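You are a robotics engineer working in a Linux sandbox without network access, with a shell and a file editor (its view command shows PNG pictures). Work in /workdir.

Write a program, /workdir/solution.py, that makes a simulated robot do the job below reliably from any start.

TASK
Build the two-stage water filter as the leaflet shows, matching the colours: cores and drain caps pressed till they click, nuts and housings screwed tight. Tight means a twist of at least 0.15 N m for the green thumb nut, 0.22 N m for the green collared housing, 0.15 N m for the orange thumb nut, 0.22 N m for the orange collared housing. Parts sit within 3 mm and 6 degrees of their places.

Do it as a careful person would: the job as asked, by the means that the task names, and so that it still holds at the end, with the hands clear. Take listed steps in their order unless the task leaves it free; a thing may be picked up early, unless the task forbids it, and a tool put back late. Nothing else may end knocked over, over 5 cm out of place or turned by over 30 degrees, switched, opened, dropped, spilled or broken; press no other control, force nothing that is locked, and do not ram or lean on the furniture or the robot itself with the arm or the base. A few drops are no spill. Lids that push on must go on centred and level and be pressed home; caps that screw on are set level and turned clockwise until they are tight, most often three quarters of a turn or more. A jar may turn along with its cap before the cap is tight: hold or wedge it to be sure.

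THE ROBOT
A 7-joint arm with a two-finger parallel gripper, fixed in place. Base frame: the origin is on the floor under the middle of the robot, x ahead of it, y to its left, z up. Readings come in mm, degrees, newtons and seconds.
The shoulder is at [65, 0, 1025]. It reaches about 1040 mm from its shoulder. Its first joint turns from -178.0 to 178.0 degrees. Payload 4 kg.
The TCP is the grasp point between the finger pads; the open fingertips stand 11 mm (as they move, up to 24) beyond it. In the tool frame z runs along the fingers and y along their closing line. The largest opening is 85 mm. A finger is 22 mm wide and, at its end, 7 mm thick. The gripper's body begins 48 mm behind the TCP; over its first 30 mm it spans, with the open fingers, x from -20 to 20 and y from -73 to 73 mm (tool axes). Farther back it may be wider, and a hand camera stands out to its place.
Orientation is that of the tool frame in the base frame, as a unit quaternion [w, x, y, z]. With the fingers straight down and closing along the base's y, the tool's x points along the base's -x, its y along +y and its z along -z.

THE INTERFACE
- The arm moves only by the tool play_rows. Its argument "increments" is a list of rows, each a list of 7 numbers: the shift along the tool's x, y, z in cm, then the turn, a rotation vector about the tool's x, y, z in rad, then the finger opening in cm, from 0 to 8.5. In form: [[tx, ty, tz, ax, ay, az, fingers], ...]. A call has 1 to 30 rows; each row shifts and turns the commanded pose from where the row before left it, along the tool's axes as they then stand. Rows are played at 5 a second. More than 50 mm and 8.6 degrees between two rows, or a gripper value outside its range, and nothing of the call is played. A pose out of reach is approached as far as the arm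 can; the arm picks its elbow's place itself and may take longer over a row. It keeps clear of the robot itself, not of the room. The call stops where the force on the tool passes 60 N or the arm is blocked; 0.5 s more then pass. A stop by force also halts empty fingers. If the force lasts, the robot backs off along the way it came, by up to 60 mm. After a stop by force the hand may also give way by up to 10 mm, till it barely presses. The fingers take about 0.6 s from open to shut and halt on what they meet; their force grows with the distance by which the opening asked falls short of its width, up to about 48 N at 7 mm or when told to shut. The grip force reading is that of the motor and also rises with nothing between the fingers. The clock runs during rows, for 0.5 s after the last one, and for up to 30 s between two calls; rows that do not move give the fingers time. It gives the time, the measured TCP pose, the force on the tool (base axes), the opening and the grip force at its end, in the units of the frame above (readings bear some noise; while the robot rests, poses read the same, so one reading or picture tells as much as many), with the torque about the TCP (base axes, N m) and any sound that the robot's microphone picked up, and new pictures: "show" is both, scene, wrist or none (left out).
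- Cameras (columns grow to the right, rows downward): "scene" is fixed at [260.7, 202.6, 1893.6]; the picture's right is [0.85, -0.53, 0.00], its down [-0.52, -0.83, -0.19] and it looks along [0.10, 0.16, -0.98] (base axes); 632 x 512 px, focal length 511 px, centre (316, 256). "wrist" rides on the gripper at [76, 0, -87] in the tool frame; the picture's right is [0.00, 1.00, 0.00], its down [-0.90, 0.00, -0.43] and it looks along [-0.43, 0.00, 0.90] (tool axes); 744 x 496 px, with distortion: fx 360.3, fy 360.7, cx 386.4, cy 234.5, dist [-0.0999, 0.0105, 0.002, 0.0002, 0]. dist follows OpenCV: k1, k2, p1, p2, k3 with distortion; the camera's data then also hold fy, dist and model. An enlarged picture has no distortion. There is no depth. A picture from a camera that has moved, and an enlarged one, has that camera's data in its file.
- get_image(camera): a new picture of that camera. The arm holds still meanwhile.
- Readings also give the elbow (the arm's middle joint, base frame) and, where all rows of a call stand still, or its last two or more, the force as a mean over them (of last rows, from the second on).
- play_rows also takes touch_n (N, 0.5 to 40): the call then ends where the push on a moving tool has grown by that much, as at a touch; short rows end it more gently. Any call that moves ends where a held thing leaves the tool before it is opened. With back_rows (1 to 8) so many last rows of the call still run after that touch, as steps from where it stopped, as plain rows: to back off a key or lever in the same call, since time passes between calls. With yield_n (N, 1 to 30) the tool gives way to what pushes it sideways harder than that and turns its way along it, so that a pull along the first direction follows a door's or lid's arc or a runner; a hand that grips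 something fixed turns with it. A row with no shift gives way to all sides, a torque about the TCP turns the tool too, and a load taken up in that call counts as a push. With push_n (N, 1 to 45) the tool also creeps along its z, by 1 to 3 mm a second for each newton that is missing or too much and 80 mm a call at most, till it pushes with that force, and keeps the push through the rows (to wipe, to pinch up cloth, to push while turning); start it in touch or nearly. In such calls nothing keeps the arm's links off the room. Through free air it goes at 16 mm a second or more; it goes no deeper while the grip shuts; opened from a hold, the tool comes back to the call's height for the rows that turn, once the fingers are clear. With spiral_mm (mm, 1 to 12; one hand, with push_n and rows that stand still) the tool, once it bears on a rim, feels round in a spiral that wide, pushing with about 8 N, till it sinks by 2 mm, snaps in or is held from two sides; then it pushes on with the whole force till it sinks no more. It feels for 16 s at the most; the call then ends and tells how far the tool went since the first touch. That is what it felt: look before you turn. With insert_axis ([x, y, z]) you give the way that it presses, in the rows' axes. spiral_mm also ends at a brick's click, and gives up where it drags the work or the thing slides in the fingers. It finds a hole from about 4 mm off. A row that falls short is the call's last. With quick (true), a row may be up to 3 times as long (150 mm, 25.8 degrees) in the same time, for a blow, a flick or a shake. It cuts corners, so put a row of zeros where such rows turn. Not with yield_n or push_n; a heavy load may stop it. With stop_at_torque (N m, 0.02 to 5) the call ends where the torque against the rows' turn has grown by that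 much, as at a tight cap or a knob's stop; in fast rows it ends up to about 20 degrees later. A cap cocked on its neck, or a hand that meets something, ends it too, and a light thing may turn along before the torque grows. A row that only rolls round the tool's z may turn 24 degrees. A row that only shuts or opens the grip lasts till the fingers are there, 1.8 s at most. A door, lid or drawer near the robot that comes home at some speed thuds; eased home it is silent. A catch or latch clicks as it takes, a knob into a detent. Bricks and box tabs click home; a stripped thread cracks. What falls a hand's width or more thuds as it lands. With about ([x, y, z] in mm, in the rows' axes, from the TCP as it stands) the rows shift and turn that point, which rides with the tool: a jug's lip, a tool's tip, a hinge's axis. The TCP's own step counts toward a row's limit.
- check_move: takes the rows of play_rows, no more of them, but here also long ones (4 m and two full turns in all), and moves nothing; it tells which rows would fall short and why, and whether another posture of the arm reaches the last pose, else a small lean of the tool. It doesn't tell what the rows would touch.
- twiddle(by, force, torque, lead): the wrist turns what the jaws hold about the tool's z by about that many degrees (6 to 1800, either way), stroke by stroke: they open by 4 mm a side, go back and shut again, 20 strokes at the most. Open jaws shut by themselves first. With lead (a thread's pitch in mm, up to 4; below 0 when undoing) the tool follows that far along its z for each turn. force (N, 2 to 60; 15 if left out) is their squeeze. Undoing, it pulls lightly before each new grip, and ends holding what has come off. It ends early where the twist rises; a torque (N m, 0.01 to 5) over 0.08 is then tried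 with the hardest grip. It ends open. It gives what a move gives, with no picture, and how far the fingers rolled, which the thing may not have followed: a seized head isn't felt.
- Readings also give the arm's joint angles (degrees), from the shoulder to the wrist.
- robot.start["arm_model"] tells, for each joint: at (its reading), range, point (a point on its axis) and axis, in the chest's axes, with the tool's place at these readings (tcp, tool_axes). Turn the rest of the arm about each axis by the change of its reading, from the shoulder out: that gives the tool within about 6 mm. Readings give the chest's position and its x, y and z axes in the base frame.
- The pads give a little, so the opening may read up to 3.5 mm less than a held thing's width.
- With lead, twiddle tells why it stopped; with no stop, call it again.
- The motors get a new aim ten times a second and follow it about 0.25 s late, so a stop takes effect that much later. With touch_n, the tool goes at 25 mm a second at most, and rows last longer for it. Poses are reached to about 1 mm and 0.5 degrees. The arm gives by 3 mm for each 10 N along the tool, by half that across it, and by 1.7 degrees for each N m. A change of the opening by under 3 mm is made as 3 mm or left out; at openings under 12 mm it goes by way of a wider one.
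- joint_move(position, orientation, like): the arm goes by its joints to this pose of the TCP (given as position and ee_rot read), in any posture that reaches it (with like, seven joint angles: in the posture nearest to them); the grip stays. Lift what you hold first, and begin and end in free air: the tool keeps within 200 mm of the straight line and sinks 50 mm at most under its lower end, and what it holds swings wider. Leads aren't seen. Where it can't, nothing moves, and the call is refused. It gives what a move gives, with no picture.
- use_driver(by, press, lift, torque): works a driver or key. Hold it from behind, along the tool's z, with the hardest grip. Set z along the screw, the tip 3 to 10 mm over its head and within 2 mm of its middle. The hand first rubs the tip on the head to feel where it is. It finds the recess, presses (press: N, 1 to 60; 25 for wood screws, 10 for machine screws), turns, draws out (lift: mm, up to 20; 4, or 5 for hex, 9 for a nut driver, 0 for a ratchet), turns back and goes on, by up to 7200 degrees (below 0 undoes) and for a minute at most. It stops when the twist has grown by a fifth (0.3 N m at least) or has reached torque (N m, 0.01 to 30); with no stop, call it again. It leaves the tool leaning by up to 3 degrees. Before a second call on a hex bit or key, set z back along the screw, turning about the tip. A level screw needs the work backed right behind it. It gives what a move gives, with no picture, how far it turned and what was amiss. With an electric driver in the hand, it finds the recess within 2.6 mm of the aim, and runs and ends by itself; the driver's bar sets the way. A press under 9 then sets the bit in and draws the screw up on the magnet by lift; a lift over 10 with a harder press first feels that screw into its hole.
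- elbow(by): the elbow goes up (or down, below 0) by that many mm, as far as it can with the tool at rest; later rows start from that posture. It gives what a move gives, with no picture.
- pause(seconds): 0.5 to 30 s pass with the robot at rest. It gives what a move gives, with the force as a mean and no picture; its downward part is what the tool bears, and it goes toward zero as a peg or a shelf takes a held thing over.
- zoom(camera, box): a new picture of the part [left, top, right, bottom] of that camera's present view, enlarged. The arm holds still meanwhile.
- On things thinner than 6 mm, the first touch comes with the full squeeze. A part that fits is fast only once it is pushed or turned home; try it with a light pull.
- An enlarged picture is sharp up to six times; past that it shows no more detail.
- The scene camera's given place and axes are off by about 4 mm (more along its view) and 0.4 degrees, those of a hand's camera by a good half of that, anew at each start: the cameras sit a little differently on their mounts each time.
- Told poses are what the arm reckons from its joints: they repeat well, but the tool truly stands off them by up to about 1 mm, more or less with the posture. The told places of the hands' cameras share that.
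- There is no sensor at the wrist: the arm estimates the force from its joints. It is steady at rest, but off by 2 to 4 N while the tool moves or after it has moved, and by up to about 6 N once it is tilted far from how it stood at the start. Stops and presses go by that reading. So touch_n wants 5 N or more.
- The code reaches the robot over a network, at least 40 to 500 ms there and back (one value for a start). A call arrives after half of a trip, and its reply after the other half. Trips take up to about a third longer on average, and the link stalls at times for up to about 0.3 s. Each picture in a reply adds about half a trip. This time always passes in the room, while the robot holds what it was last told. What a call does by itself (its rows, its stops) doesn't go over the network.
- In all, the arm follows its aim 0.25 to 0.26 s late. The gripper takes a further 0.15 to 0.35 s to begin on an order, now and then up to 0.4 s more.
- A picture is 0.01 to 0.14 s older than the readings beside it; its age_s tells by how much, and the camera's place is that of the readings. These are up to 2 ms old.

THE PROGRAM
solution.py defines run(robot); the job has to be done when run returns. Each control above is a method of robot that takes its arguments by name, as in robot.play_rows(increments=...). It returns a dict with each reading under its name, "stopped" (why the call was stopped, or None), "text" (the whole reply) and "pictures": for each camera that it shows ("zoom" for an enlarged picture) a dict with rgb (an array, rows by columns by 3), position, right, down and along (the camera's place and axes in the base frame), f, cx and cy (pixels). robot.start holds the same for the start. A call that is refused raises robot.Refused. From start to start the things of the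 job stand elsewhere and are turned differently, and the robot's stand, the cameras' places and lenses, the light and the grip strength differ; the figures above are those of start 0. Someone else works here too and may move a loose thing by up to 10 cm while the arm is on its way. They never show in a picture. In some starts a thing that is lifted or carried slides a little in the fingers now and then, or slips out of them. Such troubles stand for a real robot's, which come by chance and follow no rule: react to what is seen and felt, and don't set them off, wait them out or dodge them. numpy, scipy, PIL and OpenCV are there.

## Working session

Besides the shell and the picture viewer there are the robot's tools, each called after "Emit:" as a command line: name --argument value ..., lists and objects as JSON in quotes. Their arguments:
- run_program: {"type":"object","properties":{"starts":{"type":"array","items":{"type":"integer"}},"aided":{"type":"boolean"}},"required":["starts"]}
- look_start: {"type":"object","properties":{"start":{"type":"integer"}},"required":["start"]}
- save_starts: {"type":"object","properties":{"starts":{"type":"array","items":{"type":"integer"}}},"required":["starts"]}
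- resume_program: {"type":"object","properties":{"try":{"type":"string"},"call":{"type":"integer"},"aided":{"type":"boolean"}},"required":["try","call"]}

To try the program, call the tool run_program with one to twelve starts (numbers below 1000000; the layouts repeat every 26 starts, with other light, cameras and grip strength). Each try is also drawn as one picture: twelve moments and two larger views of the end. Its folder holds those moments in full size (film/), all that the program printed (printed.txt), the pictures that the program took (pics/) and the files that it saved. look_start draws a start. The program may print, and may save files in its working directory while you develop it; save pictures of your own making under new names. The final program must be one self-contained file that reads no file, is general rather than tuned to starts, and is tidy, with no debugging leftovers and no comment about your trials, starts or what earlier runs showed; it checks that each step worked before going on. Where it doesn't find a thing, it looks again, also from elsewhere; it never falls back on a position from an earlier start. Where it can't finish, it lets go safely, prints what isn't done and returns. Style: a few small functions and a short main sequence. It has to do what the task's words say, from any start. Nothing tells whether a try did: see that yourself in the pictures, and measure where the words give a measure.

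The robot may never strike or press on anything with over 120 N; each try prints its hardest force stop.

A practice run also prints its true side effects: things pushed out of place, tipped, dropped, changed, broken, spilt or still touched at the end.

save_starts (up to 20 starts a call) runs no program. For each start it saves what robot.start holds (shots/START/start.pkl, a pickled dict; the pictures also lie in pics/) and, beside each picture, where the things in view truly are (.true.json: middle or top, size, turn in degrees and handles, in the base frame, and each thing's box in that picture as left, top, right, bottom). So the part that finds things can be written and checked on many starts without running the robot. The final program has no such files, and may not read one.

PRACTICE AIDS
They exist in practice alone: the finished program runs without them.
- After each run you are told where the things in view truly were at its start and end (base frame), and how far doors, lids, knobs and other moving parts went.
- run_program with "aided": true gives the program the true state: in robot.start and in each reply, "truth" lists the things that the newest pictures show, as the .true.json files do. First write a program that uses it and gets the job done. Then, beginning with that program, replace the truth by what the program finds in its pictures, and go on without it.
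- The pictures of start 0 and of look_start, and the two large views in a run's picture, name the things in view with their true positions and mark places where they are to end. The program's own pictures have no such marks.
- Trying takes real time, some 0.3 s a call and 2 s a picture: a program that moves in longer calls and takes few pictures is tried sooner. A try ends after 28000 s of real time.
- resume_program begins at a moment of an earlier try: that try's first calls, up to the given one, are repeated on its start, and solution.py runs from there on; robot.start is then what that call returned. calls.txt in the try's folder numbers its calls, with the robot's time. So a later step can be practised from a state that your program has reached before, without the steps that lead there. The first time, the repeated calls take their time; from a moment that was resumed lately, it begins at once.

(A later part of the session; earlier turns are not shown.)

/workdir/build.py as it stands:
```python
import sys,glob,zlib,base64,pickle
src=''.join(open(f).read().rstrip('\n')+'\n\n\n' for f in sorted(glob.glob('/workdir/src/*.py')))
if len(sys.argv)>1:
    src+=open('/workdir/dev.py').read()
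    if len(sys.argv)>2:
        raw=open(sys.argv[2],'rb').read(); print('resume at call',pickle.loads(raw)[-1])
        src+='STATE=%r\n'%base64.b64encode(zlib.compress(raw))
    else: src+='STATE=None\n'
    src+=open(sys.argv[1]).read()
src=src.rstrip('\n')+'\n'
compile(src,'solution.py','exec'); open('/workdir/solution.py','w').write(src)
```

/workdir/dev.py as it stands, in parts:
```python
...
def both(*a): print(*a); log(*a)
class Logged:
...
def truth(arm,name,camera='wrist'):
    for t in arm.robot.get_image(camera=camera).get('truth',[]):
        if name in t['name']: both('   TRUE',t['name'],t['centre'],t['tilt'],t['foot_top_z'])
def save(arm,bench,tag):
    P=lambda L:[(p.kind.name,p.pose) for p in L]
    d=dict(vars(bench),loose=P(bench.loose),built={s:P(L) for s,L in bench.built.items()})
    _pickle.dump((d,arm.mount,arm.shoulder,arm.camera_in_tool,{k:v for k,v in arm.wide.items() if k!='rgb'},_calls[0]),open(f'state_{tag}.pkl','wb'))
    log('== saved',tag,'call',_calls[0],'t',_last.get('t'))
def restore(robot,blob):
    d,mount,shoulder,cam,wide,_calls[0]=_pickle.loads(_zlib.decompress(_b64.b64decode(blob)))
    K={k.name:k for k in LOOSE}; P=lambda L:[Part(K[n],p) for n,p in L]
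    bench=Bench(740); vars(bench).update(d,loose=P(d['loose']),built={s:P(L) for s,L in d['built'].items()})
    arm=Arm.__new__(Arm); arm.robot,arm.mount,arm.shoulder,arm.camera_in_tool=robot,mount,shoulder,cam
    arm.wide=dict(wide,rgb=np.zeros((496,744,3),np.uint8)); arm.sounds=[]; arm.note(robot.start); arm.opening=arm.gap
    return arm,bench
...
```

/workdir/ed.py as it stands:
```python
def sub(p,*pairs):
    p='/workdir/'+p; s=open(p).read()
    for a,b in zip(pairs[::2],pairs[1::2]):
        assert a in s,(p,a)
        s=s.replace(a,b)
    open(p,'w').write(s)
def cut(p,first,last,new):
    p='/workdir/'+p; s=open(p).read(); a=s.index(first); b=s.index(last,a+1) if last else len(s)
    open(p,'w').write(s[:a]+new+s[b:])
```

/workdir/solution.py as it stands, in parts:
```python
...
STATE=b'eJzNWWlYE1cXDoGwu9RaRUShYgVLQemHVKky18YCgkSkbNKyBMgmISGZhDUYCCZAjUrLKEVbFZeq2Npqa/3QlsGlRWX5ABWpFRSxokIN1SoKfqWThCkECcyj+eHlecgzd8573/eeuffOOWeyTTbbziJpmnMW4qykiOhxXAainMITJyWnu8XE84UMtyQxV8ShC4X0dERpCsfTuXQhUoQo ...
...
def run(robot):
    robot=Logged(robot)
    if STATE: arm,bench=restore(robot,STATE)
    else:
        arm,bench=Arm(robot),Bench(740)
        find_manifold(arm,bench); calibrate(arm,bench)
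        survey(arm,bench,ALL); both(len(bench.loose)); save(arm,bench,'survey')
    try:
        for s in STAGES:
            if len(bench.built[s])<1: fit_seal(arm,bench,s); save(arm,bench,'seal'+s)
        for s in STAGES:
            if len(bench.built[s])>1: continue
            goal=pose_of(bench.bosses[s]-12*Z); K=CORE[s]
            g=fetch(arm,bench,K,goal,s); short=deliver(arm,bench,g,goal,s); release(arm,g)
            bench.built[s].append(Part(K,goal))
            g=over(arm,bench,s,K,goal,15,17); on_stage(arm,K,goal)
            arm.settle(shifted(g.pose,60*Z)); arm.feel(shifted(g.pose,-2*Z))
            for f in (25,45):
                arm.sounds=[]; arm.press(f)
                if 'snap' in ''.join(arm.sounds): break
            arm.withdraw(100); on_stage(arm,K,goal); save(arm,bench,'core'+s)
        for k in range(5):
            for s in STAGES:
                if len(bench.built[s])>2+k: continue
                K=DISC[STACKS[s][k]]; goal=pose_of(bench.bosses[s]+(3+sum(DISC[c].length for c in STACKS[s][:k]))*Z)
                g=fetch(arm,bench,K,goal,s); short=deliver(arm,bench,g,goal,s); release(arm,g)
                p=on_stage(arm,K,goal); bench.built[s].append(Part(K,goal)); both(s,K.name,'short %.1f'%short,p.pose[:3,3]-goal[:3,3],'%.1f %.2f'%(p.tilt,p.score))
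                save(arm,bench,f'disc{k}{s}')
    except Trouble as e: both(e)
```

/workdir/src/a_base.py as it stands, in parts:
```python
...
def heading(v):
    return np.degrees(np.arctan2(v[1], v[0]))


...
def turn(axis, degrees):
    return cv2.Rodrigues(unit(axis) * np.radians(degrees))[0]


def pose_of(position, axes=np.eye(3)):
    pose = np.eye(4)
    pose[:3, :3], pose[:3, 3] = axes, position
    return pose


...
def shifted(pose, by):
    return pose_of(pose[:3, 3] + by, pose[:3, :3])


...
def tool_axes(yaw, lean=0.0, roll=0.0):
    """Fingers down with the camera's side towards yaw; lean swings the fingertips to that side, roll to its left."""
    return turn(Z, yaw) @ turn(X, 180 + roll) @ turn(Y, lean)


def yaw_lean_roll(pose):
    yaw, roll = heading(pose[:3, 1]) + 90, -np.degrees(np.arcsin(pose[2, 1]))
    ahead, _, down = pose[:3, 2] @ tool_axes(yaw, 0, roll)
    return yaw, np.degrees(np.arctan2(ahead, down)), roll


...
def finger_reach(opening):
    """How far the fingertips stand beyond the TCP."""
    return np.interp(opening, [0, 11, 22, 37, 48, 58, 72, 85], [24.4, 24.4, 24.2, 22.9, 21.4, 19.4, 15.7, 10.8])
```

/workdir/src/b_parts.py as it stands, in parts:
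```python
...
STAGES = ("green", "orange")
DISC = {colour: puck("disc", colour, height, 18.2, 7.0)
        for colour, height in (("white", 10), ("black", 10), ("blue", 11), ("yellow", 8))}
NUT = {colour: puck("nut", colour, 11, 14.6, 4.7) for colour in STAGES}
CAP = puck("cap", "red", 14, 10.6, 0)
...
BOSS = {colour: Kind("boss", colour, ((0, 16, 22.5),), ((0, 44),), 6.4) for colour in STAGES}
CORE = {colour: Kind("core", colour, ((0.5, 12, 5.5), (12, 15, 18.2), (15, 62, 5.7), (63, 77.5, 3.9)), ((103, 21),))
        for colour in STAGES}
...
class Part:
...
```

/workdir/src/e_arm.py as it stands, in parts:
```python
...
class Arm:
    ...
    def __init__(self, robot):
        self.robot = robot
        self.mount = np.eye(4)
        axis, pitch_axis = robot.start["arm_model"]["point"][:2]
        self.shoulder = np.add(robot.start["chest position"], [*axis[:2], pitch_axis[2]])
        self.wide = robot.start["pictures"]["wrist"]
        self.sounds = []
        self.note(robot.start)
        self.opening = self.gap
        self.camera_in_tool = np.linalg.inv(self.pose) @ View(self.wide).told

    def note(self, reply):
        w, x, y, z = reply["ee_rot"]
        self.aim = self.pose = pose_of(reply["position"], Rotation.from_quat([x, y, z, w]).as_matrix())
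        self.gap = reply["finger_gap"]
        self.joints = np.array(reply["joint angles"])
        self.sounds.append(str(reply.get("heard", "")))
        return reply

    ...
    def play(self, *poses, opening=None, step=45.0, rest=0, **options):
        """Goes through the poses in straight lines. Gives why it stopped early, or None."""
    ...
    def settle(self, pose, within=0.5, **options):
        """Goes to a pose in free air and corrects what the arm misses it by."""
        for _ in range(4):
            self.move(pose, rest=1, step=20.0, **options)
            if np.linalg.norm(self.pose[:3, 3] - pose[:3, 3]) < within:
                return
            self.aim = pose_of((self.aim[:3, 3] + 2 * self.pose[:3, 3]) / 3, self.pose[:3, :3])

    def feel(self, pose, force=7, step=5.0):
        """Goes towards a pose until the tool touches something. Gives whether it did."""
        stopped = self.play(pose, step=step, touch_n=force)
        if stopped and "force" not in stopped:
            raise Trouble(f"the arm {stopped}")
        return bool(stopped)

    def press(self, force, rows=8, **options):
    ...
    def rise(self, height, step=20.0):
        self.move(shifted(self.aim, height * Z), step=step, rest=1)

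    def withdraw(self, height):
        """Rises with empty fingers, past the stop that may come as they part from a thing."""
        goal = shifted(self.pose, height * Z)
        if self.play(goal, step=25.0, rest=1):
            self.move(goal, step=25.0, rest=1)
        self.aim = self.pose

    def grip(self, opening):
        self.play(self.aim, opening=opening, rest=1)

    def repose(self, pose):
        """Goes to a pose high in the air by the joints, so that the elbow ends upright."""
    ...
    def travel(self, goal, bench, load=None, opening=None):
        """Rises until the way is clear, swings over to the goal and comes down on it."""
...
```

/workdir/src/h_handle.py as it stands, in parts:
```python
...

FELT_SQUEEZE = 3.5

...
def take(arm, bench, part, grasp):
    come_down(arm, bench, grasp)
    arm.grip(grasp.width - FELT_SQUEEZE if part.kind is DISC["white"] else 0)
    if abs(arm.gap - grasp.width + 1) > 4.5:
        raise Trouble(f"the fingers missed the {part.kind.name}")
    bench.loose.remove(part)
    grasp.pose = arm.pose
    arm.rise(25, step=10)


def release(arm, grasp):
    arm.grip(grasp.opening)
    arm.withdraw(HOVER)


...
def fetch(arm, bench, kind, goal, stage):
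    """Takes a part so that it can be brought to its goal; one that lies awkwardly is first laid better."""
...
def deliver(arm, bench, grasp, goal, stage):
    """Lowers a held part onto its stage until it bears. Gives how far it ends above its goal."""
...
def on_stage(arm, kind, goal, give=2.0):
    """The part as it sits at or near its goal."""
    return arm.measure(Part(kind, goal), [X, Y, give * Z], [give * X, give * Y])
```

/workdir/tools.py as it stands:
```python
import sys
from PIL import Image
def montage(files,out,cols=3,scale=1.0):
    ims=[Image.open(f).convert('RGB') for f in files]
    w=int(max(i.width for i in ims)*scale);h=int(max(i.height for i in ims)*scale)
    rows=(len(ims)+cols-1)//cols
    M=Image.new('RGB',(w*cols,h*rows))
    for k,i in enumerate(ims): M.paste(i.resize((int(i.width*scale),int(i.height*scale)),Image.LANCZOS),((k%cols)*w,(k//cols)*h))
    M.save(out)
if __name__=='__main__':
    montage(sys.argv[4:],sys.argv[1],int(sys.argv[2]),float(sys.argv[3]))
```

```bash
cd /workdir; W=170 ./L 021_start0 . 
```

```text
 > fetch orange core orange
 > approach orange core orange
 125 p22 t 234.4 [600.3, 406.1, 868.5] gap 84.7 0.0 
 > sight
 fit 1 orange core [635.2 397. 761.4] tilt 102.9 moved [-0. 0.1 0.4] 0.2deg share 0.95
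 < approach merit 1.7 ylr [162. -24.3 11.7] held [-37.3 0. 27.5] cpu 3.3
 > take
 128 p4 t 239.2 [593.0, 413.1, 816.2] gap 22.4 0.1 
 129 p10 {'touch_n': 8} t 241.8 [593.1, 413.0, 771.1] gap 22.4 0.0 
 130 p2 t 243.3 [593.2, 413.0, 771.2] gap 12.0 47.7 
 131 p4 t 244.7 [593.1, 412.8, 796.5] gap 12.0 47.7 
 < fetch merit 1.7 ylr [161.9 -24.3 11.7] held [-36.8 -0.2 27.6] cpu 3.3
 > deliver orange
 132 p28 t 251.1 [530.4, 357.8, 861.1] gap 12.0 47.7 
 > in_hand
 fit 2 orange core [524.5 375.2 821.3] tilt 0.7 moved [ 1.1 -1.3 1.7] 0.7deg share 0.95
 < in_hand merit 1.7 ylr [109.9 78.8 0.1] held [-35.5 0.4 25.7] cpu 0.1
 134 p2 t 252.4 [529.6, 358.3, 844.3] gap 12.0 48.2 
 135 p2 t 253.5 [528.5, 358.9, 845.6] gap 12.0 47.8 
 136 p2 t 254.5 [528.8, 358.8, 844.2] gap 12.0 47.6 
 137 p2 t 255.5 [528.6, 358.7, 844.9] gap 12.0 47.8 
 138 p4 {'touch_n': 7} t 257.0 [528.8, 358.0, 837.4] gap 12.0 47.8 row 4: TOUCH 
 < deliver 9.7
 139 p2 t 258.4 [529.5, 359.0, 837.4] gap 22.4 0.0 
 140 p4 t 259.8 [529.7, 359.8, 907.7] gap 22.4 0.1 
 141 p26 t 265.9 [523.4, 376.5, 914.2] gap 16.3 0.1 
 fit 3 orange core [523.9 376.8 790.3] tilt 0.8 moved [0.7 0.5 2.2] 0.8deg share 0.88
 143 p3 t 267.5 [523.0, 376.1, 886.8] gap 16.3 0.0 
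 144 p2 t 268.5 [523.1, 376.2, 886.7] gap 16.3 0.1 
 145 p2 t 269.5 [523.3, 376.3, 887.8] gap 16.3 0.1 
 146 p13 {'touch_n': 7} t 273.0 [524.0, 376.3, 828.7] gap 16.3 0.0 row 13: TOUCH 
 147 p9 {'push_n': 25} t 275.5 [524.0, 376.2, 827.7] gap 16.7 1.1 
 148 p9 {'push_n': 45} t 277.9 [523.5, 375.6, 826.6] gap 17.3 3.7 snap
 149 p6 t 279.7 [523.6, 376.4, 897.3] gap 16.3 0.1 
 fit 4 orange core [523.4 376.7 790.9] tilt 0.6 moved [0.2 0.4 2.8] 0.6deg share 0.87
== saved coreorange call 150 t 279.7
 > fetch white disc green
 > approach white disc green
 151 p14 t 284.7 [255.3, 396.0, 837.2] gap 85.1 0.0 
 > sight
 fit 5 white disc [255.8 397.5 741.5] tilt 0.0 moved [0.4 0.3 1.4] 0.0deg share 1.00
 < approach merit 5.8 ylr [40. 0. -0.] held [ 0. 0. 24.5] cpu 1.7
 > take
 154 p3 t 287.6 [256.5, 397.2, 810.3] gap 48.1 0.0 
 155 p2 t 288.7 [255.7, 397.6, 810.1] gap 48.1 0.1 
 156 p2 t 289.7 [255.7, 397.6, 810.3] gap 48.1 0.0 
 157 p2 t 290.7 [255.5, 397.7, 811.7] gap 48.1 0.0 
 158 p10 {'touch_n': 8} t 293.5 [255.5, 397.3, 765.0] gap 48.1 0.0 
 159 p2 t 294.8 [255.5, 397.3, 765.7] gap 34.0 3.2 
 160 p4 t 296.2 [255.7, 397.9, 790.3] gap 34.0 3.0 
 < fetch merit 5.8 ylr [39.9 -0.3 0.2] held [ 0.5 0.1 24.2] cpu 1.7
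 > deliver green
 161 p12 t 299.3 [448.4, 450.6, 907.7] gap 34.0 2.9 
 > in_hand
 fit 6 white disc [448.6 449.4 882.2] tilt 1.0 moved [ 0.1 -1.4 -1.3] 0.6deg share 0.94
 < in_hand merit 5.8 ylr [39.8 -0.6 0.2] held [-0.3 1.2 25.5] cpu 0.1
 163 p2 t 300.6 [448.5, 451.5, 894.2] gap 34.0 3.4 
 164 p2 t 301.6 [447.2, 452.3, 895.5] gap 34.0 3.3 
 165 p2 t 302.7 [447.5, 452.1, 895.7] gap 34.0 2.7 
 166 p2 t 303.7 [447.4, 452.4, 896.4] gap 34.0 3.0 
 167 p14 {'touch_n': 7} t 305.8 [448.0, 452.2, 856.7] gap 33.6 2.4 row 9: the held thing left the tool 
 ! deliver the arm row 9: the held thing left the tool
the arm row 9: the held thing left the tool
```

```bash
cd /workdir && python3 - <<'E'
from ed import *
sub('src/e_arm.py','''        stopped = self.play(pose, step=step, touch_n=force)
        if stopped and "force" not in stopped:
''','''        stopped = self.play(pose, step=step, touch_n=force)
        if stopped and "left the tool" in stopped:
            stopped = self.play(pose, step=step, touch_n=force)
        if stopped and "force" not in stopped:
''')
sub('src/h_handle.py','FELT_SQUEEZE = 3.5','FELT_SQUEEZE = 6.5','abs(arm.gap - grasp.width + 1) > 4.5','abs(arm.gap - grasp.width + 1.5) > 5')
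E
python3 build.py exp.py runs/021_start0/state_coreorange.pkl
```

```text
resume at call 150
```

Emit:
resume_program --try "021_start0" --call 150

```text
start 0: the program ran to its end; ended at 585 s after 192 calls; force stops 0; side effects: none; picture: runs/022_start0/film.png
truly, at the start (base frame, mm): housing seal middle [605.0, 243.0, 760.0], turned -39.0 degrees; white felt pad middle [243.0, 544.0, 745.0], turned 120.0 degrees; black carbon disc middle [223.0, 736.0, 745.0], turned -144.0 degrees; white felt pad middle [219.0, 644.0, 745.0], turned 17.0 degrees; black carbon disc middle [186.0, 502.0, 745.0], turned 137.0 degrees; white felt pad middle [255.0, 398.0, 745.0], turned -39.0 degrees; housing seal middle [677.0, 185.0, 760.0], turned -39.0 degrees; yellow strainer disc middle [70.0, 609.0, 744.0], turned -139.0 degrees; blue softener ring middle [88.0, 697.0, 746.0], turned 117.0 degrees; blue softener ring middle [319.0, 726.0, 746.0], turned -118.0 degrees; blue softener ring middle [390.0, 567.0, 746.0], turned -130.0 degrees; yellow strainer disc middle [427.0, 620.0, 744.0], turned -119.0 degrees; green core tube middle [338.0, 336.0, 752.0], turned 160.0 degrees; green thumb nut middle [471.0, 536.0, 745.0], turned -48.0 degrees; green collared housing middle [787.0, 122.0, 768.0], turned -3.0 degrees; red drain cap middle [768.0, 353.0, 747.0], turned -109.0 degrees
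truly, at the end (base frame, mm): housing seal middle [446.0, 451.0, 786.0], turned -37.0 degrees; white felt pad middle [447.0, 452.0, 828.0], turned 119.0 degrees; black carbon disc middle [447.0, 451.0, 838.0], turned -143.0 degrees; white felt pad middle [447.0, 451.0, 848.0], turned 22.0 degrees; black carbon disc middle [447.0, 451.0, 818.0], turned 137.0 degrees; white felt pad middle [447.0, 451.0, 808.0], turned -35.0 degrees; housing seal middle [522.0, 376.0, 786.0], turned -37.0 degrees; yellow strainer disc middle [522.0, 377.0, 807.0], turned -140.0 degrees; blue softener ring middle [522.0, 377.0, 828.0], turned 111.0 degrees; blue softener ring middle [522.0, 377.0, 839.0], turned -119.0 degrees; blue softener ring middle [522.0, 376.0, 817.0], turned -131.0 degrees; yellow strainer disc middle [523.0, 377.0, 849.0], turned -119.0 degrees; green core tube middle [447.0, 451.0, 827.0], turned -91.0 degrees; green thumb nut middle [471.0, 536.0, 745.0], turned -48.0 degrees; green collared housing middle [787.0, 122.0, 768.0], turned -3.0 degrees; red drain cap middle [768.0, 353.0, 747.0], turned -109.0 degrees
green white disc short 0.3 [0.7 0.4 3.8] 0.8 0.86
orange yellow disc short 0.7 [-0.   0.8  2. ] 0.1 0.92
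green black disc short 1.3 [0.9 0.3 3.4] 0.8 0.87
orange blue disc short 1.7 [0.3 0.  3.8] 0.6 0.91
green white disc short 0.6 [1.1 0.6 3.7] 0.8 0.87
orange blue disc short 2.0 [0.7 1.  4.3] 0.2 0.78
green black disc short 2.1 [ 0.4 -0.4  3.8] 2.8 0.84
orange blue disc short 3.0 [0.2 0.8 4.7] 0.3 0.79
green white disc short 6.6 [0.3 0.5 3.5] 2.2 0.94
orange yellow disc short 1.6 [0.5 0.1 2.5] 1.0 0.96
```

```bash
cd /workdir; W=150 ./L 022_start0 'saved disc2orange' | grep -v 'p2 t'; ls runs/022_start0/*.jpg | tail -4; grep saved runs/022_start0/log.txt | tail -1
```

```text
== saved disc2orange call 263 t 462.5
 > fetch black disc green
 > approach black disc green
 264 p18 t 467.8 [210.6, 720.6, 836.6] gap 85.1 0.1 
 > sight
 fit 19 black disc [224.4 735.9 741.1] tilt 0.0 moved [ 0.2 -0.3 1. ] 0.0deg share 1.00
 < approach merit 4.2 ylr [50. 12. -0.] held [-3.2 -0. 26.1] cpu 1.1
 > take
 267 p6 t 471.3 [221.4, 732.9, 812.6] gap 47.1 0.0 
 271 p10 {'touch_n': 8} t 477.0 [223.0, 734.1, 767.2] gap 47.1 0.1 
 273 p4 t 480.6 [223.4, 734.9, 793.4] gap 36.9 47.8 
 < fetch merit 4.2 ylr [49.8 12. -0.4] held [-3.3 -0. 26.4] cpu 1.1
 > deliver green
 274 p21 t 485.5 [445.3, 448.7, 914.2] gap 36.9 48.0 
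 > in_hand
 fit 20 black disc [447.3 450.5 888.7] tilt 0.8 moved [0.3 0.2 1. ] 0.5deg share 1.00
 < in_hand merit 4.2 ylr [49.7 12.2 -0.6] held [-2.8 0.1 25.5] cpu 0.1
 280 p8 {'touch_n': 7} t 492.4 [446.2, 449.2, 860.7] gap 36.9 48.0 row 8: TOUCH 
 < deliver 2.1
 282 p4 t 495.2 [446.0, 449.2, 930.8] gap 47.7 0.1 
 fit 21 black disc [448.5 451. 836.9] tilt 2.8 moved [ 0.4 -0.4 3.8] 2.8deg share 0.84
green black disc short 2.1 [ 0.4 -0.4 3.8] 2.8 0.84
== saved disc3green call 283 t 495.2
 > fetch blue disc orange
 > approach blue disc orange
 284 p14 t 499.5 [308.6, 710.8, 836.3] gap 85.1 0.0 
 > sight
 fit 22 blue disc [320. 725.4 741.4] tilt 0.0 moved [0.2 0. 1.3] 0.0deg share 1.00
 < approach merit 4.2 ylr [50. 12. -0.] held [-3.2 -0. 26.1] cpu 1.4
 > take
 287 p6 t 503.6 [319.0, 723.7, 812.1] gap 47.1 0.0 
 291 p10 {'touch_n': 8} t 509.3 [319.1, 724.1, 766.8] gap 47.1 0.0 
 293 p4 t 512.9 [318.9, 724.1, 792.4] gap 36.9 47.9 
 < fetch merit 4.2 ylr [50.2 12.4 -0.1] held [-4.2 -0.3 25.8] cpu 1.4
 > deliver orange
 294 p19 t 517.5 [521.9, 374.9, 910.5] gap 36.9 47.9 
 > in_hand
 fit 23 blue disc [523.9 376. 885.6] tilt 0.8 moved [ 1.3 -0.1 1.2] 0.8deg share 0.96
 < in_hand merit 4.2 ylr [50.2 12.4 -0.1] held [-3.2 0.8 24.8] cpu 0.1
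 300 p8 {'touch_n': 7} t 524.6 [521.5, 375.8, 861.0] gap 36.9 47.6 row 8: TOUCH 
 < deliver 3.0
 302 p4 t 527.3 [521.7, 374.9, 930.9] gap 47.7 0.2 
 fit 24 blue disc [523.4 377.1 837.8] tilt 0.3 moved [0.2 0.8 4.7] 0.3deg share 0.79
orange blue disc short 3.0 [0.2 0.8 4.7] 0.3 0.79
== saved disc3orange call 303 t 527.3
 > fetch white disc green
 > approach white disc green
 304 p18 t 532.6 [219.6, 642.7, 838.8] gap 85.1 0.0 
 > sight
 fit 25 white disc [220.7 644.4 741.5] tilt 0.0 moved [0.4 0.4 1.4] 0.0deg share 0.98
 < approach merit 5.9 ylr [60. 0. -0.] held [ 0. -0. 24.5] cpu 1.4
 > take
 307 p3 t 535.9 [219.1, 643.9, 811.4] gap 47.1 0.1 
 311 p9 {'touch_n': 8} t 541.6 [220.8, 644.8, 765.6] gap 47.1 0.1 
 313 p4 t 544.5 [221.2, 644.8, 790.8] gap 31.5 8.6 
 < fetch merit 5.9 ylr [60.1 0.2 0. ] held [-0.6 0.2 25.2] cpu 1.4
 > deliver green
 314 p16 t 548.4 [446.9, 452.0, 911.9] gap 31.5 9.5 
 > in_hand
 fit 26 white disc [446.9 450.8 886.1] tilt 0.4 moved [ 0. -0.5 -0.5] 0.3deg share 0.81
 < in_hand merit 5.9 ylr [60. 0. -0.2] held [-1. 0.5 25.8] cpu 0.1
 319 p6 {'touch_n': 7} t 553.7 [448.5, 452.8, 875.4] gap 31.5 8.9 row 6: TOUCH 
 < deliver 6.6
 321 p4 t 556.6 [447.8, 452.4, 945.2] gap 47.1 0.1 
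 fit 27 white disc [448.3 451.9 846.6] tilt 2.2 moved [0.3 0.5 3.5] 2.2deg share 0.94
green white disc short 6.6 [0.3 0.5 3.5] 2.2 0.94
== saved disc4green call 322 t 556.6
 > fetch yellow disc orange
 > approach yellow disc orange
 323 p10 t 560.1 [424.8, 611.0, 835.7] gap 85.1 0.0 
 > sight
 fit 28 yellow disc [427.9 619.9 740.7] tilt 0.0 moved [0.1 0.1 0.6] 0.0deg share 1.00
 < approach merit 5.0 ylr [60. 6. -0.] held [-1.5 -0. 25.5] cpu 1.5
 > take
 326 p3 t 563.5 [427.8, 618.8, 810.8] gap 47.1 0.1 
 330 p9 {'touch_n': 8} t 569.1 [427.1, 619.5, 765.4] gap 47.1 0.0 
 332 p4 t 571.9 [427.0, 619.2, 791.6] gap 35.1 47.4 
 < fetch merit 5.0 ylr [60.2 6. -0.2] held [-2. 0.4 25.1] cpu 1.5
 > deliver orange
 333 p15 t 575.7 [522.5, 376.1, 910.8] gap 35.1 47.7 
 > in_hand
 fit 29 yellow disc [523.3 376.6 885.9] tilt 0.6 moved [0.1 0.1 0.3] 0.6deg share 1.00
 < in_hand merit 5.0 ylr [60.2 6. -0.2] held [-1.8 0.4 24.8] cpu 0.1
 339 p6 {'touch_n': 7} t 581.9 [522.5, 375.6, 870.5] gap 35.1 47.3 
 < deliver 1.6
 341 p4 t 585.2 [522.3, 375.4, 940.6] gap 47.1 0.1 
 fit 30 yellow disc [523.7 376.4 846.5] tilt 1.0 moved [0.5 0.1 2.5] 1.0deg share 0.96
orange yellow disc short 1.6 [0.5 0.1 2.5] 1.0 0.96
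== saved disc4orange call 342 t 585.2
runs/022_start0/fit_027.jpg
runs/022_start0/fit_028.jpg
runs/022_start0/fit_029.jpg
runs/022_start0/fit_030.jpg
== saved disc4orange call 342 t 585.2
```

```bash
cd /workdir && python3 - <<'E'
from ed import *
sub('src/b_parts.py','height, 18.2, 7.0','height, 18.5, 7.0','(12, 15, 18.2), (15, 62, 5.7)','(12, 15, 18.5), (15, 62, 6.0)')
E
cp exp.py exp_discs.py
cat > exp.py <<'E'
def tw(arm,**k):
    r=arm.note(arm.robot.twiddle(**k)); arm.opening=arm.gap; both(k,r['position'],r['text'][:330].replace('\n',' | ')); return r
def run(robot):
    robot=Logged(robot)
    arm,bench=restore(robot,STATE)
    try:
        s='green'; K=NUT[s]; goal=pose_of(bench.bosses[s]+53*Z)
        g=fetch(arm,bench,K,goal,s); short=deliver(arm,bench,g,goal,s); both('short',short); save(arm,bench,'nuton')
        truth(arm,'green thumb')
        release(arm,g); on_stage(arm,K,shifted(goal,short*Z)); truth(arm,'green thumb')
        pose=pose_of(goal[:3,3]+(short+2+finger_reach(29))*Z,tool_axes(heading(bench.middle-arm.shoulder)))
        arm.settle(shifted(pose,20*Z),opening=40); arm.feel(pose)
        for k in range(3):
            tw(arm,by=360,torque=0.2,lead=1.5); truth(arm,'green thumb')
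        arm.withdraw(70); on_stage(arm,K,shifted(goal,short*Z))
    except Trouble as e: both(e)
E
python3 build.py exp.py runs/022_start0/state_disc4orange.pkl
```

```text
resume at call 342
```

Emit:
resume_program --try "022_start0" --call 342 --aided true

```text
start 0: the program ran to its end; ended at 714 s after 29 calls; force stops 0; side effects: none; picture: runs/023_start0/film.png
truly, at the start (base frame, mm): housing seal middle [605.0, 243.0, 760.0], turned -39.0 degrees; white felt pad middle [243.0, 544.0, 745.0], turned 120.0 degrees; black carbon disc middle [223.0, 736.0, 745.0], turned -144.0 degrees; white felt pad middle [219.0, 644.0, 745.0], turned 17.0 degrees; black carbon disc middle [186.0, 502.0, 745.0], turned 137.0 degrees; white felt pad middle [255.0, 398.0, 745.0], turned -39.0 degrees; housing seal middle [677.0, 185.0, 760.0], turned -39.0 degrees; yellow strainer disc middle [70.0, 609.0, 744.0], turned -139.0 degrees; blue softener ring middle [88.0, 697.0, 746.0], turned 117.0 degrees; blue softener ring middle [319.0, 726.0, 746.0], turned -118.0 degrees; blue softener ring middle [390.0, 567.0, 746.0], turned -130.0 degrees; yellow strainer disc middle [427.0, 620.0, 744.0], turned -119.0 degrees; green core tube middle [338.0, 336.0, 752.0], turned 160.0 degrees; green thumb nut middle [471.0, 536.0, 745.0], turned -48.0 degrees; green collared housing middle [787.0, 122.0, 768.0], turned -3.0 degrees; red drain cap middle [768.0, 353.0, 747.0], turned -109.0 degrees
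truly, at the end (base frame, mm): housing seal middle [446.0, 451.0, 786.0], turned -37.0 degrees; white felt pad middle [447.0, 452.0, 828.0], turned 119.0 degrees; black carbon disc middle [447.0, 451.0, 838.0], turned -143.0 degrees; white felt pad middle [447.0, 451.0, 848.0], turned 22.0 degrees; black carbon disc middle [447.0, 451.0, 818.0], turned 137.0 degrees; white felt pad middle [447.0, 451.0, 808.0], turned -35.0 degrees; housing seal middle [522.0, 376.0, 786.0], turned -37.0 degrees; yellow strainer disc middle [522.0, 377.0, 807.0], turned -140.0 degrees; blue softener ring middle [522.0, 377.0, 828.0], turned 111.0 degrees; blue softener ring middle [522.0, 377.0, 839.0], turned -119.0 degrees; blue softener ring middle [522.0, 376.0, 817.0], turned -131.0 degrees; yellow strainer disc middle [523.0, 377.0, 849.0], turned -119.0 degrees; green core tube middle [447.0, 451.0, 827.0], turned -91.0 degrees; green thumb nut middle [447.0, 451.0, 862.0], turned -44.0 degrees; green collared housing middle [787.0, 122.0, 768.0], turned -3.0 degrees; red drain cap middle [768.0, 353.0, 747.0], turned -109.0 degrees
short 9.532652854782214
   TRUE green thumb nut [447.0, 451.0, 866.0] 0 [860.0, 871.0]
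   TRUE green thumb nut [447.0, 451.0, 866.0] 0 [860.0, 871.0]
{'by': 360, 'torque': 0.2, 'lead': 1.5} [447.6, 450.9, 886.8] t: 637.4 | position: [447.6, 450.9, 886.8] | ee_rot: [-0.004, -0.373, 0.928, 0.001] | wrist_force: [0.2, -0.4, -0.9] | mean force: [0.22, -0.36, -0.94] | moment: [0.09, -0.13, -0.07] | finger_gap: 44.8 | gripper_force: 0.0 | joint angles: [66.4, 49.7, 37.4, 66.7, -29.3, 72.8, -166.7] | elbow: [196.0, 293.8, 1293.9] | chest position: [-0.1, 0.1, 102
   TRUE green thumb nut [447.0, 451.0, 865.0] 0 [859.0, 870.0]
{'by': 360, 'torque': 0.2, 'lead': 1.5} [447.1, 450.8, 886.4] t: 679.4 | position: [447.1, 450.8, 886.4] | ee_rot: [-0.002, 0.929, 0.369, -0.005] | wrist_force: [-0.8, -0.4, -1.3] | mean force: [-0.66, -0.43, -1.3] | moment: [-0.02, -0.12, -0.09] | finger_gap: 44.8 | gripper_force: 0.0 | joint angles: [45.3, 47.0, -7.8, 65.2, 5.6, 68.6, -9.4] | elbow: [280.1, 213.9, 1312.1] | chest position: [-0.1, 0.1, 1024.
   TRUE green thumb nut [447.0, 451.0, 863.0] 0 [858.0, 869.0]
{'by': 360, 'torque': 0.2, 'lead': 1.5} [447.6, 451.0, 886.2] t: 712.1 | position: [447.6, 451.0, 886.2] | ee_rot: [-0.006, 0.928, 0.371, -0.008] | wrist_force: [0.1, 0.4, -0.7] | mean force: [0.08, 0.4, -0.66] | moment: [-0.15, -0.24, 0.01] | finger_gap: 44.8 | gripper_force: 0.0 | joint angles: [44.2, 47.2, -9.3, 65.1, 6.2, 68.7, -9.3] | elbow: [284.9, 211.1, 1311.0] | chest position: [-0.1, 0.1, 1024.9] | ch
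   TRUE green thumb nut [447.0, 451.0, 862.0] 0 [857.0, 868.0]
```

```bash
cd /workdir && W=150 ./L 023_start0 . | grep -v '^ t:' | head -50; grep -A1 twid runs/023_start0/log.txt | grep ' t: ' | cut -c380-1000; python3 tools.py /tmp/m.png 2 0.8 runs/023_start0/fit_00{1,2,3,4}.jpg
```

```text
 > fetch green nut green
 > approach green nut green
 343 p14 t 589.6 [473.0, 535.7, 839.1] gap 85.1 0.0 
 > sight
 fit 1 green nut [471.9 536.3 741. ] tilt 0.0 moved [0.3 0.1 0.9] 0.0deg share 1.00
 < approach merit 5.9 ylr [30. 0. -0.] held [-0. -0. 25.1] cpu 2.0
 > take
 346 p3 t 593.6 [471.6, 536.4, 811.1] gap 40.5 0.0 
 347 p10 {'touch_n': 8} t 596.2 [471.7, 536.4, 765.9] gap 40.5 0.0 
 348 p2 t 597.7 [471.8, 536.5, 766.0] gap 29.3 47.8 
 349 p4 t 599.1 [472.0, 536.5, 791.2] gap 29.3 47.8 
 < fetch merit 5.9 ylr [30.1 -0.3 0.3] held [ 0.1 0.4 25. ] cpu 2.0
 > deliver green
 350 p10 t 601.8 [448.2, 452.0, 911.0] gap 29.3 47.9 
 > in_hand
 fit 2 green nut [448.9 452.3 887.1] tilt 0.1 moved [0.6 0.6 1.1] 0.1deg share 0.99
 < in_hand merit 5.9 ylr [30.1 -0.3 0.3] held [ 0.9 0.2 23.9] cpu 0.1
 352 p2 t 603.1 [448.1, 451.1, 894.6] gap 29.3 48.1 
 353 p2 t 604.3 [447.3, 451.9, 894.7] gap 29.3 48.2 
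 354 p2 t 605.3 [447.5, 450.7, 895.2] gap 29.3 48.5 
 355 p2 t 606.4 [447.4, 450.6, 893.8] gap 29.3 47.7 
 356 p4 {'touch_n': 7} t 607.8 [447.7, 451.0, 886.5] gap 28.9 47.7 row 4: TOUCH 
 < deliver 9.5
short 9.532652854782214
== saved nuton call 356 t 607.8
 TRUE green thumb nut [447.0, 451.0, 866.0] 0 [860.0, 871.0]
 358 p2 t 609.5 [447.7, 451.0, 886.5] gap 40.9 0.0 
 359 p4 t 610.9 [447.3, 451.0, 956.3] gap 40.9 0.1 
 fit 3 green nut [448.4 451.7 863.7] tilt 0.6 moved [0.4 0.3 1.1] 0.6deg share 0.99
 TRUE green thumb nut [447.0, 451.0, 866.0] 0 [860.0, 871.0]
 362 p4 t 612.8 [448.1, 451.2, 908.1] gap 40.9 0.1 
 363 p5 {'touch_n': 7} t 614.5 [448.2, 451.7, 887.7] gap 40.9 0.0 
 364 twid 0 {'by': 360, 'torque': 0.2, 'lead': 1.5} t 637.4 [447.6, 450.9, 886.8] gap 44.8 0.0 
{'by': 360, 'torque': 0.2, 'lead': 1.5} [447.6, 450.9, 886.8] t: 637.4 | position: [447.6, 450.9, 886.8] | ee_rot: [-0.004, -0.373, 0.928, 0.001] | wr
 TRUE green thumb nut [447.0, 451.0, 865.0] 0 [859.0, 870.0]
 366 twid 0 {'by': 360, 'torque': 0.2, 'lead': 1.5} t 679.4 [447.1, 450.8, 886.4] gap 44.8 0.0 
{'by': 360, 'torque': 0.2, 'lead': 1.5} [447.1, 450.8, 886.4] t: 679.4 | position: [447.1, 450.8, 886.4] | ee_rot: [-0.002, 0.929, 0.369, -0.005] | wr
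 TRUE green thumb nut [447.0, 451.0, 863.0] 0 [858.0, 869.0]
 368 twid 0 {'by': 360, 'torque': 0.2, 'lead': 1.5} t 712.1 [447.6, 451.0, 886.2] gap 44.8 0.0 
{'by': 360, 'torque': 0.2, 'lead': 1.5} [447.6, 451.0, 886.2] t: 712.1 | position: [447.6, 451.0, 886.2] | ee_rot: [-0.006, 0.928, 0.371, -0.008] | wr
 TRUE green thumb nut [447.0, 451.0, 862.0] 0 [857.0, 868.0]
 370 p4 t 713.8 [447.6, 450.9, 956.9] gap 44.8 0.1 
 fit 4 green nut [448.8 451.8 860.3] tilt 0.5 moved [ 0.8 0.4 -2.3] 0.5deg share 0.97
[1.0, 0.0, 0.0], [0.0, 1.0, 0.0], [0.0, 0.0, 1.0]] | fingers rolled: 360.0 | strokes: 3
.0, 0.0, 0.0], [0.0, 1.0, 0.0], [0.0, 0.0, 1.0]] | fingers rolled: 360.0 | strokes: 4
.0, 0.0], [0.0, 1.0, 0.0], [0.0, 0.0, 1.0]] | fingers rolled: 360.0 | strokes: 4
```

View /tmp/m.png

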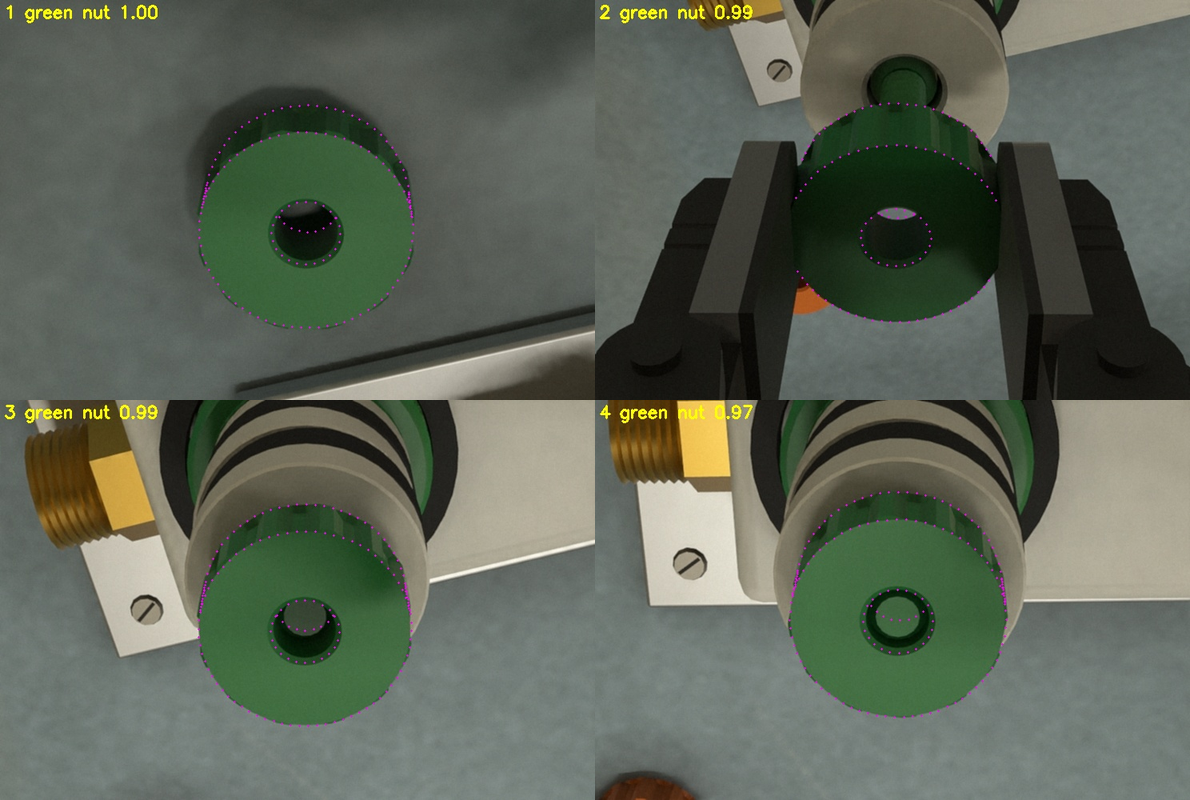

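```bash
cd /workdir && tail -3 runs/023_start0/calls.txt | cut -c1-100; ls -l --time-style=full-iso runs/022_start0/{solution.py,fit_001.jpg,fit_030.jpg,film.png} | cut -c30-; python3 - <<'E'
from ed import *
sub('src/b_parts.py','11, 14.6, 4.7','11, 14.9, 4.8')
E
cat > exp.py <<'E'
def tw(arm,**k):
    r=arm.note(arm.robot.twiddle(**k)); arm.opening=arm.gap; both(k,r['t'],r['position'],r['moment'],r['stopped'],{a:b for a,b in r.items() if a not in ('text','pictures','truth','t','position','ee_rot','wrist_force','mean force','moment','finger_gap','gripper_force','elbow','chest position','chest axes','stopped')}); return r
def run(robot):
    robot=Logged(robot)
    arm,bench=restore(robot,STATE); _calls[0]=371; t0=_time.time()
    try:
      for s in STAGES:
        K=NUT[s]; goal=pose_of(bench.bosses[s]+(53 if s=='green' else 52)*Z)
        if s=='orange':
            g=fetch(arm,bench,K,goal,s); short=deliver(arm,bench,g,goal,s); both('short',short); release(arm,g)
        p=on_stage(arm,K,shifted(goal,5*Z)); both(p.pose[:3,3])
        pose=pose_of(np.array([*goal[:2,3],p.pose[2,3]])+(2+finger_reach(29))*Z,tool_axes(heading(bench.middle-arm.shoulder)))
        arm.settle(shifted(pose,20*Z),opening=40); arm.feel(pose)
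        for k in range(3):
            r=tw(arm,by=1800,torque=0.21,lead=1.25); truth(arm,s+' thumb'); both(_time.time()-t0)
            if r['fingers rolled']<1700: break
        arm.withdraw(70); p=on_stage(arm,K,goal); both(p.pose[:3,3]); bench.built[s].append(Part(K,goal)); save(arm,bench,'nut'+s)
    except Trouble as e: both(e)
E
python3 build.py exp.py runs/023_start0/state_nuton.pkl
```

```text
369 712.3 s get_image
370 713.8 s play_rows
371 713.9 s zoom
566 1970-01-01 00:00:00.000000000 +0000 runs/022_start0/film.png
720 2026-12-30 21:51:41.174008324 +0000 runs/022_start0/fit_001.jpg
316 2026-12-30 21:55:33.136741207 +0000 runs/022_start0/fit_030.jpg
169 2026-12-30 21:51:08.983864150 +0000 runs/022_start0/solution.py
resume at call 356
```

Emit:
resume_program --try "023_start0" --call 371 --aided true

```text
start 0: the program ran to its end; ended at 784 s after 8 calls; force stops 0; side effects: none; picture: runs/024_start0/film.png
truly, at the start (base frame, mm): housing seal middle [605.0, 243.0, 760.0], turned -39.0 degrees; white felt pad middle [243.0, 544.0, 745.0], turned 120.0 degrees; black carbon disc middle [223.0, 736.0, 745.0], turned -144.0 degrees; white felt pad middle [219.0, 644.0, 745.0], turned 17.0 degrees; black carbon disc middle [186.0, 502.0, 745.0], turned 137.0 degrees; white felt pad middle [255.0, 398.0, 745.0], turned -39.0 degrees; housing seal middle [677.0, 185.0, 760.0], turned -39.0 degrees; yellow strainer disc middle [70.0, 609.0, 744.0], turned -139.0 degrees; blue softener ring middle [88.0, 697.0, 746.0], turned 117.0 degrees; blue softener ring middle [319.0, 726.0, 746.0], turned -118.0 degrees; blue softener ring middle [390.0, 567.0, 746.0], turned -130.0 degrees; yellow strainer disc middle [427.0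, 620.0, 744.0], turned -119.0 degrees; green core tube middle [338.0, 336.0, 752.0], turned 160.0 degrees; green thumb nut middle [471.0, 536.0, 745.0], turned -48.0 degrees; green collared housing middle [787.0, 122.0, 768.0], turned -3.0 degrees; red drain cap middle [768.0, 353.0, 747.0], turned -109.0 degrees
truly, at the end (base frame, mm): housing seal middle [446.0, 451.0, 786.0], turned -37.0 degrees; white felt pad middle [447.0, 452.0, 828.0], turned 119.0 degrees; black carbon disc middle [447.0, 451.0, 838.0], turned -143.0 degrees; white felt pad middle [447.0, 451.0, 848.0], turned 22.0 degrees; black carbon disc middle [447.0, 451.0, 818.0], turned 137.0 degrees; white felt pad middle [447.0, 451.0, 808.0], turned -35.0 degrees; housing seal middle [522.0, 376.0, 786.0], turned -37.0 degrees; yellow strainer disc middle [522.0, 377.0, 807.0], turned -140.0 degrees; blue softener ring middle [522.0, 377.0, 828.0], turned 111.0 degrees; blue softener ring middle [522.0, 377.0, 839.0], turned -119.0 degrees; blue softener ring middle [522.0, 376.0, 817.0], turned -131.0 degrees; yellow strainer disc middle [523.0, 377.0, 849.0], turned -119.0 degrees; green core tube middle [447.0, 451.0, 827.0], turned -91.0 degrees; green thumb nut middle [447.0, 451.0, 859.0], turned 137.0 degrees; green collared housing middle [787.0, 122.0, 768.0], turned -3.0 degrees; red drain cap middle [768.0, 353.0, 747.0], turned -109.0 degrees
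[447.7 450.8 857.2]
{'by': 1800, 'torque': 0.21, 'lead': 1.25} 782.4 [446.8, 451.1, 879.5] [-0.19, -0.06, -0.12] None {'joint angles': [65.2, 49.1, 33.2, 67.7, -25.7, 70.2, -169.2], 'fingers rolled': 900.0, 'strokes': 6}
   TRUE green thumb nut [447.0, 451.0, 859.0] 0 [854.0, 865.0]
108.67966842651367
[448.6 451.6 853.6]
there is no clear way for the arm
```

```bash
cd /workdir && grep -A1 twid runs/024_start0/log.txt | grep ' t: ' | cut -c380-1000; python3 - <<'E'
from ed import *
sub('exp.py',"_calls[0]=371","_calls[0]=379","if r['fingers rolled']<1700: break","if 'stop' in r['text'] or 'twist' in r['text'] or 'tight' in r['text']: break","for k in range(3)","for k in range(5)",
"bench.built[s].append(Part(K,goal));","bench.built[s].append(Part(K,goal)); arm.rise(60); arm.repose(pose_of(arm.pose[:3,3],tool_axes(heading(bench.middle-arm.shoulder))));","shifted(goal,5*Z)","shifted(goal,(1 if s=='green' else 8)*Z)","arm.opening=arm.gap; both(k,","arm.opening=arm.gap; both(r['text'][440:]); both(k,")
sub('src/e_arm.py')
E
tail -2 runs/024_start0/calls.txt; python3 build.py exp.py runs/023_start0/state_nuton.pkl
```

```text
1.0, 0.0, 0.0], [0.0, 1.0, 0.0], [0.0, 0.0, 1.0]] | fingers rolled: 900.0 | strokes: 6
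378 784.0 s play_rows
379 784.2 s zoom
resume at call 356
```

Emit:
resume_program --try "024_start0" --call 379 --aided true

```text
start 0: the program ran to its end; ended at 1030 s after 46 calls; force stops 0; side effects: none; picture: runs/025_start0/film.png
truly, at the start (base frame, mm): housing seal middle [605.0, 243.0, 760.0], turned -39.0 degrees; white felt pad middle [243.0, 544.0, 745.0], turned 120.0 degrees; black carbon disc middle [223.0, 736.0, 745.0], turned -144.0 degrees; white felt pad middle [219.0, 644.0, 745.0], turned 17.0 degrees; black carbon disc middle [186.0, 502.0, 745.0], turned 137.0 degrees; white felt pad middle [255.0, 398.0, 745.0], turned -39.0 degrees; housing seal middle [677.0, 185.0, 760.0], turned -39.0 degrees; yellow strainer disc middle [70.0, 609.0, 744.0], turned -139.0 degrees; blue softener ring middle [88.0, 697.0, 746.0], turned 117.0 degrees; blue softener ring middle [319.0, 726.0, 746.0], turned -118.0 degrees; blue softener ring middle [390.0, 567.0, 746.0], turned -130.0 degrees; yellow strainer disc middle [427.0, 620.0, 744.0], turned -119.0 degrees; green core tube middle [338.0, 336.0, 752.0], turned 160.0 degrees; green thumb nut middle [471.0, 536.0, 745.0], turned -48.0 degrees; green collared housing middle [787.0, 122.0, 768.0], turned -3.0 degrees; red drain cap middle [768.0, 353.0, 747.0], turned -109.0 degrees
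truly, at the end (base frame, mm): housing seal middle [446.0, 451.0, 786.0], turned -37.0 degrees; white felt pad middle [447.0, 452.0, 828.0], turned 119.0 degrees; black carbon disc middle [447.0, 451.0, 838.0], turned -143.0 degrees; white felt pad middle [447.0, 451.0, 848.0], turned 22.0 degrees; black carbon disc middle [447.0, 451.0, 818.0], turned 137.0 degrees; white felt pad middle [447.0, 451.0, 808.0], turned -35.0 degrees; housing seal middle [522.0, 376.0, 786.0], turned -37.0 degrees; yellow strainer disc middle [522.0, 377.0, 807.0], turned -140.0 degrees; blue softener ring middle [522.0, 377.0, 828.0], turned 111.0 degrees; blue softener ring middle [522.0, 377.0, 839.0], turned -119.0 degrees; blue softener ring middle [522.0, 376.0, 817.0], turned -131.0 degrees; yellow strainer disc middle [522.0, 376.0, 849.0], turned -119.0 degrees; green core tube middle [447.0, 451.0, 827.0], turned -91.0 degrees; green thumb nut middle [447.0, 451.0, 859.0], turned 137.0 degrees; green collared housing middle [787.0, 122.0, 768.0], turned -3.0 degrees; red drain cap middle [768.0, 353.0, 747.0], turned -109.0 degrees
[448.4 451.5 854.1]
he jaws are shut, and hold nothing
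{'by': 1800, 'torque': 0.21, 'lead': 1.25} 792.7 [447.2, 450.4, 941.4] [0.0, -0.21, 0.0] the jaws are shut, and hold nothing {'joint angles': [76.6, 77.2, 114.4, 62.6, -89.0, 117.2, -175.1], 'fingers rolled': 0.0, 'strokes': 0}
   TRUE green thumb nut [447.0, 451.0, 859.0] 0 [854.0, 865.0]
6.836339473724365
[449.  451.7 853.4]
short 8.681764682089238
[522.5 375.7 860.5]

{'by': 1800, 'torque': 0.21, 'lead': 1.25} 901.5 [522.1, 376.4, 884.5] [-0.16, -0.19, -0.02] None {'joint angles': [56.6, 49.3, 37.0, 67.9, -28.7, 70.9, -166.9], 'fingers rolled': 910.0, 'strokes': 6}
170.98303723335266

{'by': 1800, 'torque': 0.21, 'lead': 1.25} 961.2 [522.0, 375.9, 883.1] [0.05, -0.29, -0.07] None {'joint angles': [55.5, 49.0, 35.2, 68.1, -28.0, 70.4, -167.7], 'fingers rolled': 720.0, 'strokes': 5}
288.2600476741791
wist at the wrist rose to the torque asked for
{'by': 1800, 'torque': 0.21, 'lead': 1.25} 1024.0 [522.1, 375.4, 881.3] [-0.02, -0.21, -0.1] the twist at the wrist rose to the torque asked for {'joint angles': [35.3, 46.5, -6.1, 67.2, 3.4, 65.9, -18.4], 'fingers rolled': 541.0, 'strokes': 6}
380.37889862060547
[522.4 376.  853.1]
```

```bash
cd /workdir && cat > exp.py <<'E'
def tw(arm,**k):
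    r=arm.note(arm.robot.twiddle(**k)); arm.opening=arm.gap; both(r['t'],r['position'],r['moment'],r['stopped'],r['fingers rolled'],r['strokes'],r.get('heard')); return r
def turned(arm,name):
    return [[v for k,v in t.items() if 'turn' in k or k=='yaw'] for t in arm.robot.get_image(camera='wrist').get('truth',[]) if name in t['name']]
def run(robot):
    robot=Logged(robot)
    arm,bench=restore(robot,STATE)
    s='green'; K=NUT[s]; goal=pose_of(bench.bosses[s]+53*Z); A=tool_axes(heading(bench.middle-arm.shoulder))
    pose=pose_of(goal[:3,3]+(3+finger_reach(29))*Z,A)
    arm.travel(shifted(pose,30*Z),bench,opening=40); arm.settle(shifted(pose,20*Z)); arm.feel(pose)
    for k in range(3):
        r=tw(arm,by=1800,torque=0.21,lead=1.25); both(turned(arm,'green thumb'))
    arm.withdraw(130); arm.repose(pose_of(arm.pose[:3,3],A)); save(arm,bench,'nuts')
    arm.travel(shifted(pose,30*Z),bench,opening=40); arm.settle(shifted(pose,20*Z)); arm.feel(pose); arm.grip(0)
    out=[]
    for k in range(22):
        arm.play(arm.aim@pose_of([0,0,0],turn(Z,1 if k<6 else 5)),rest=2); out.append((round(yaw_lean_roll(arm.pose)[0],1),_last['moment'][2],_last.get('heard'),turned(arm,'green thumb') if k%3==0 else ''))
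    both(*out)
E
python3 build.py exp.py runs/025_start0/state_nutorange.pkl; tail -1 runs/025_start0/calls.txt
```

```text
resume at call 425
425 1029.6 s joint_move
```

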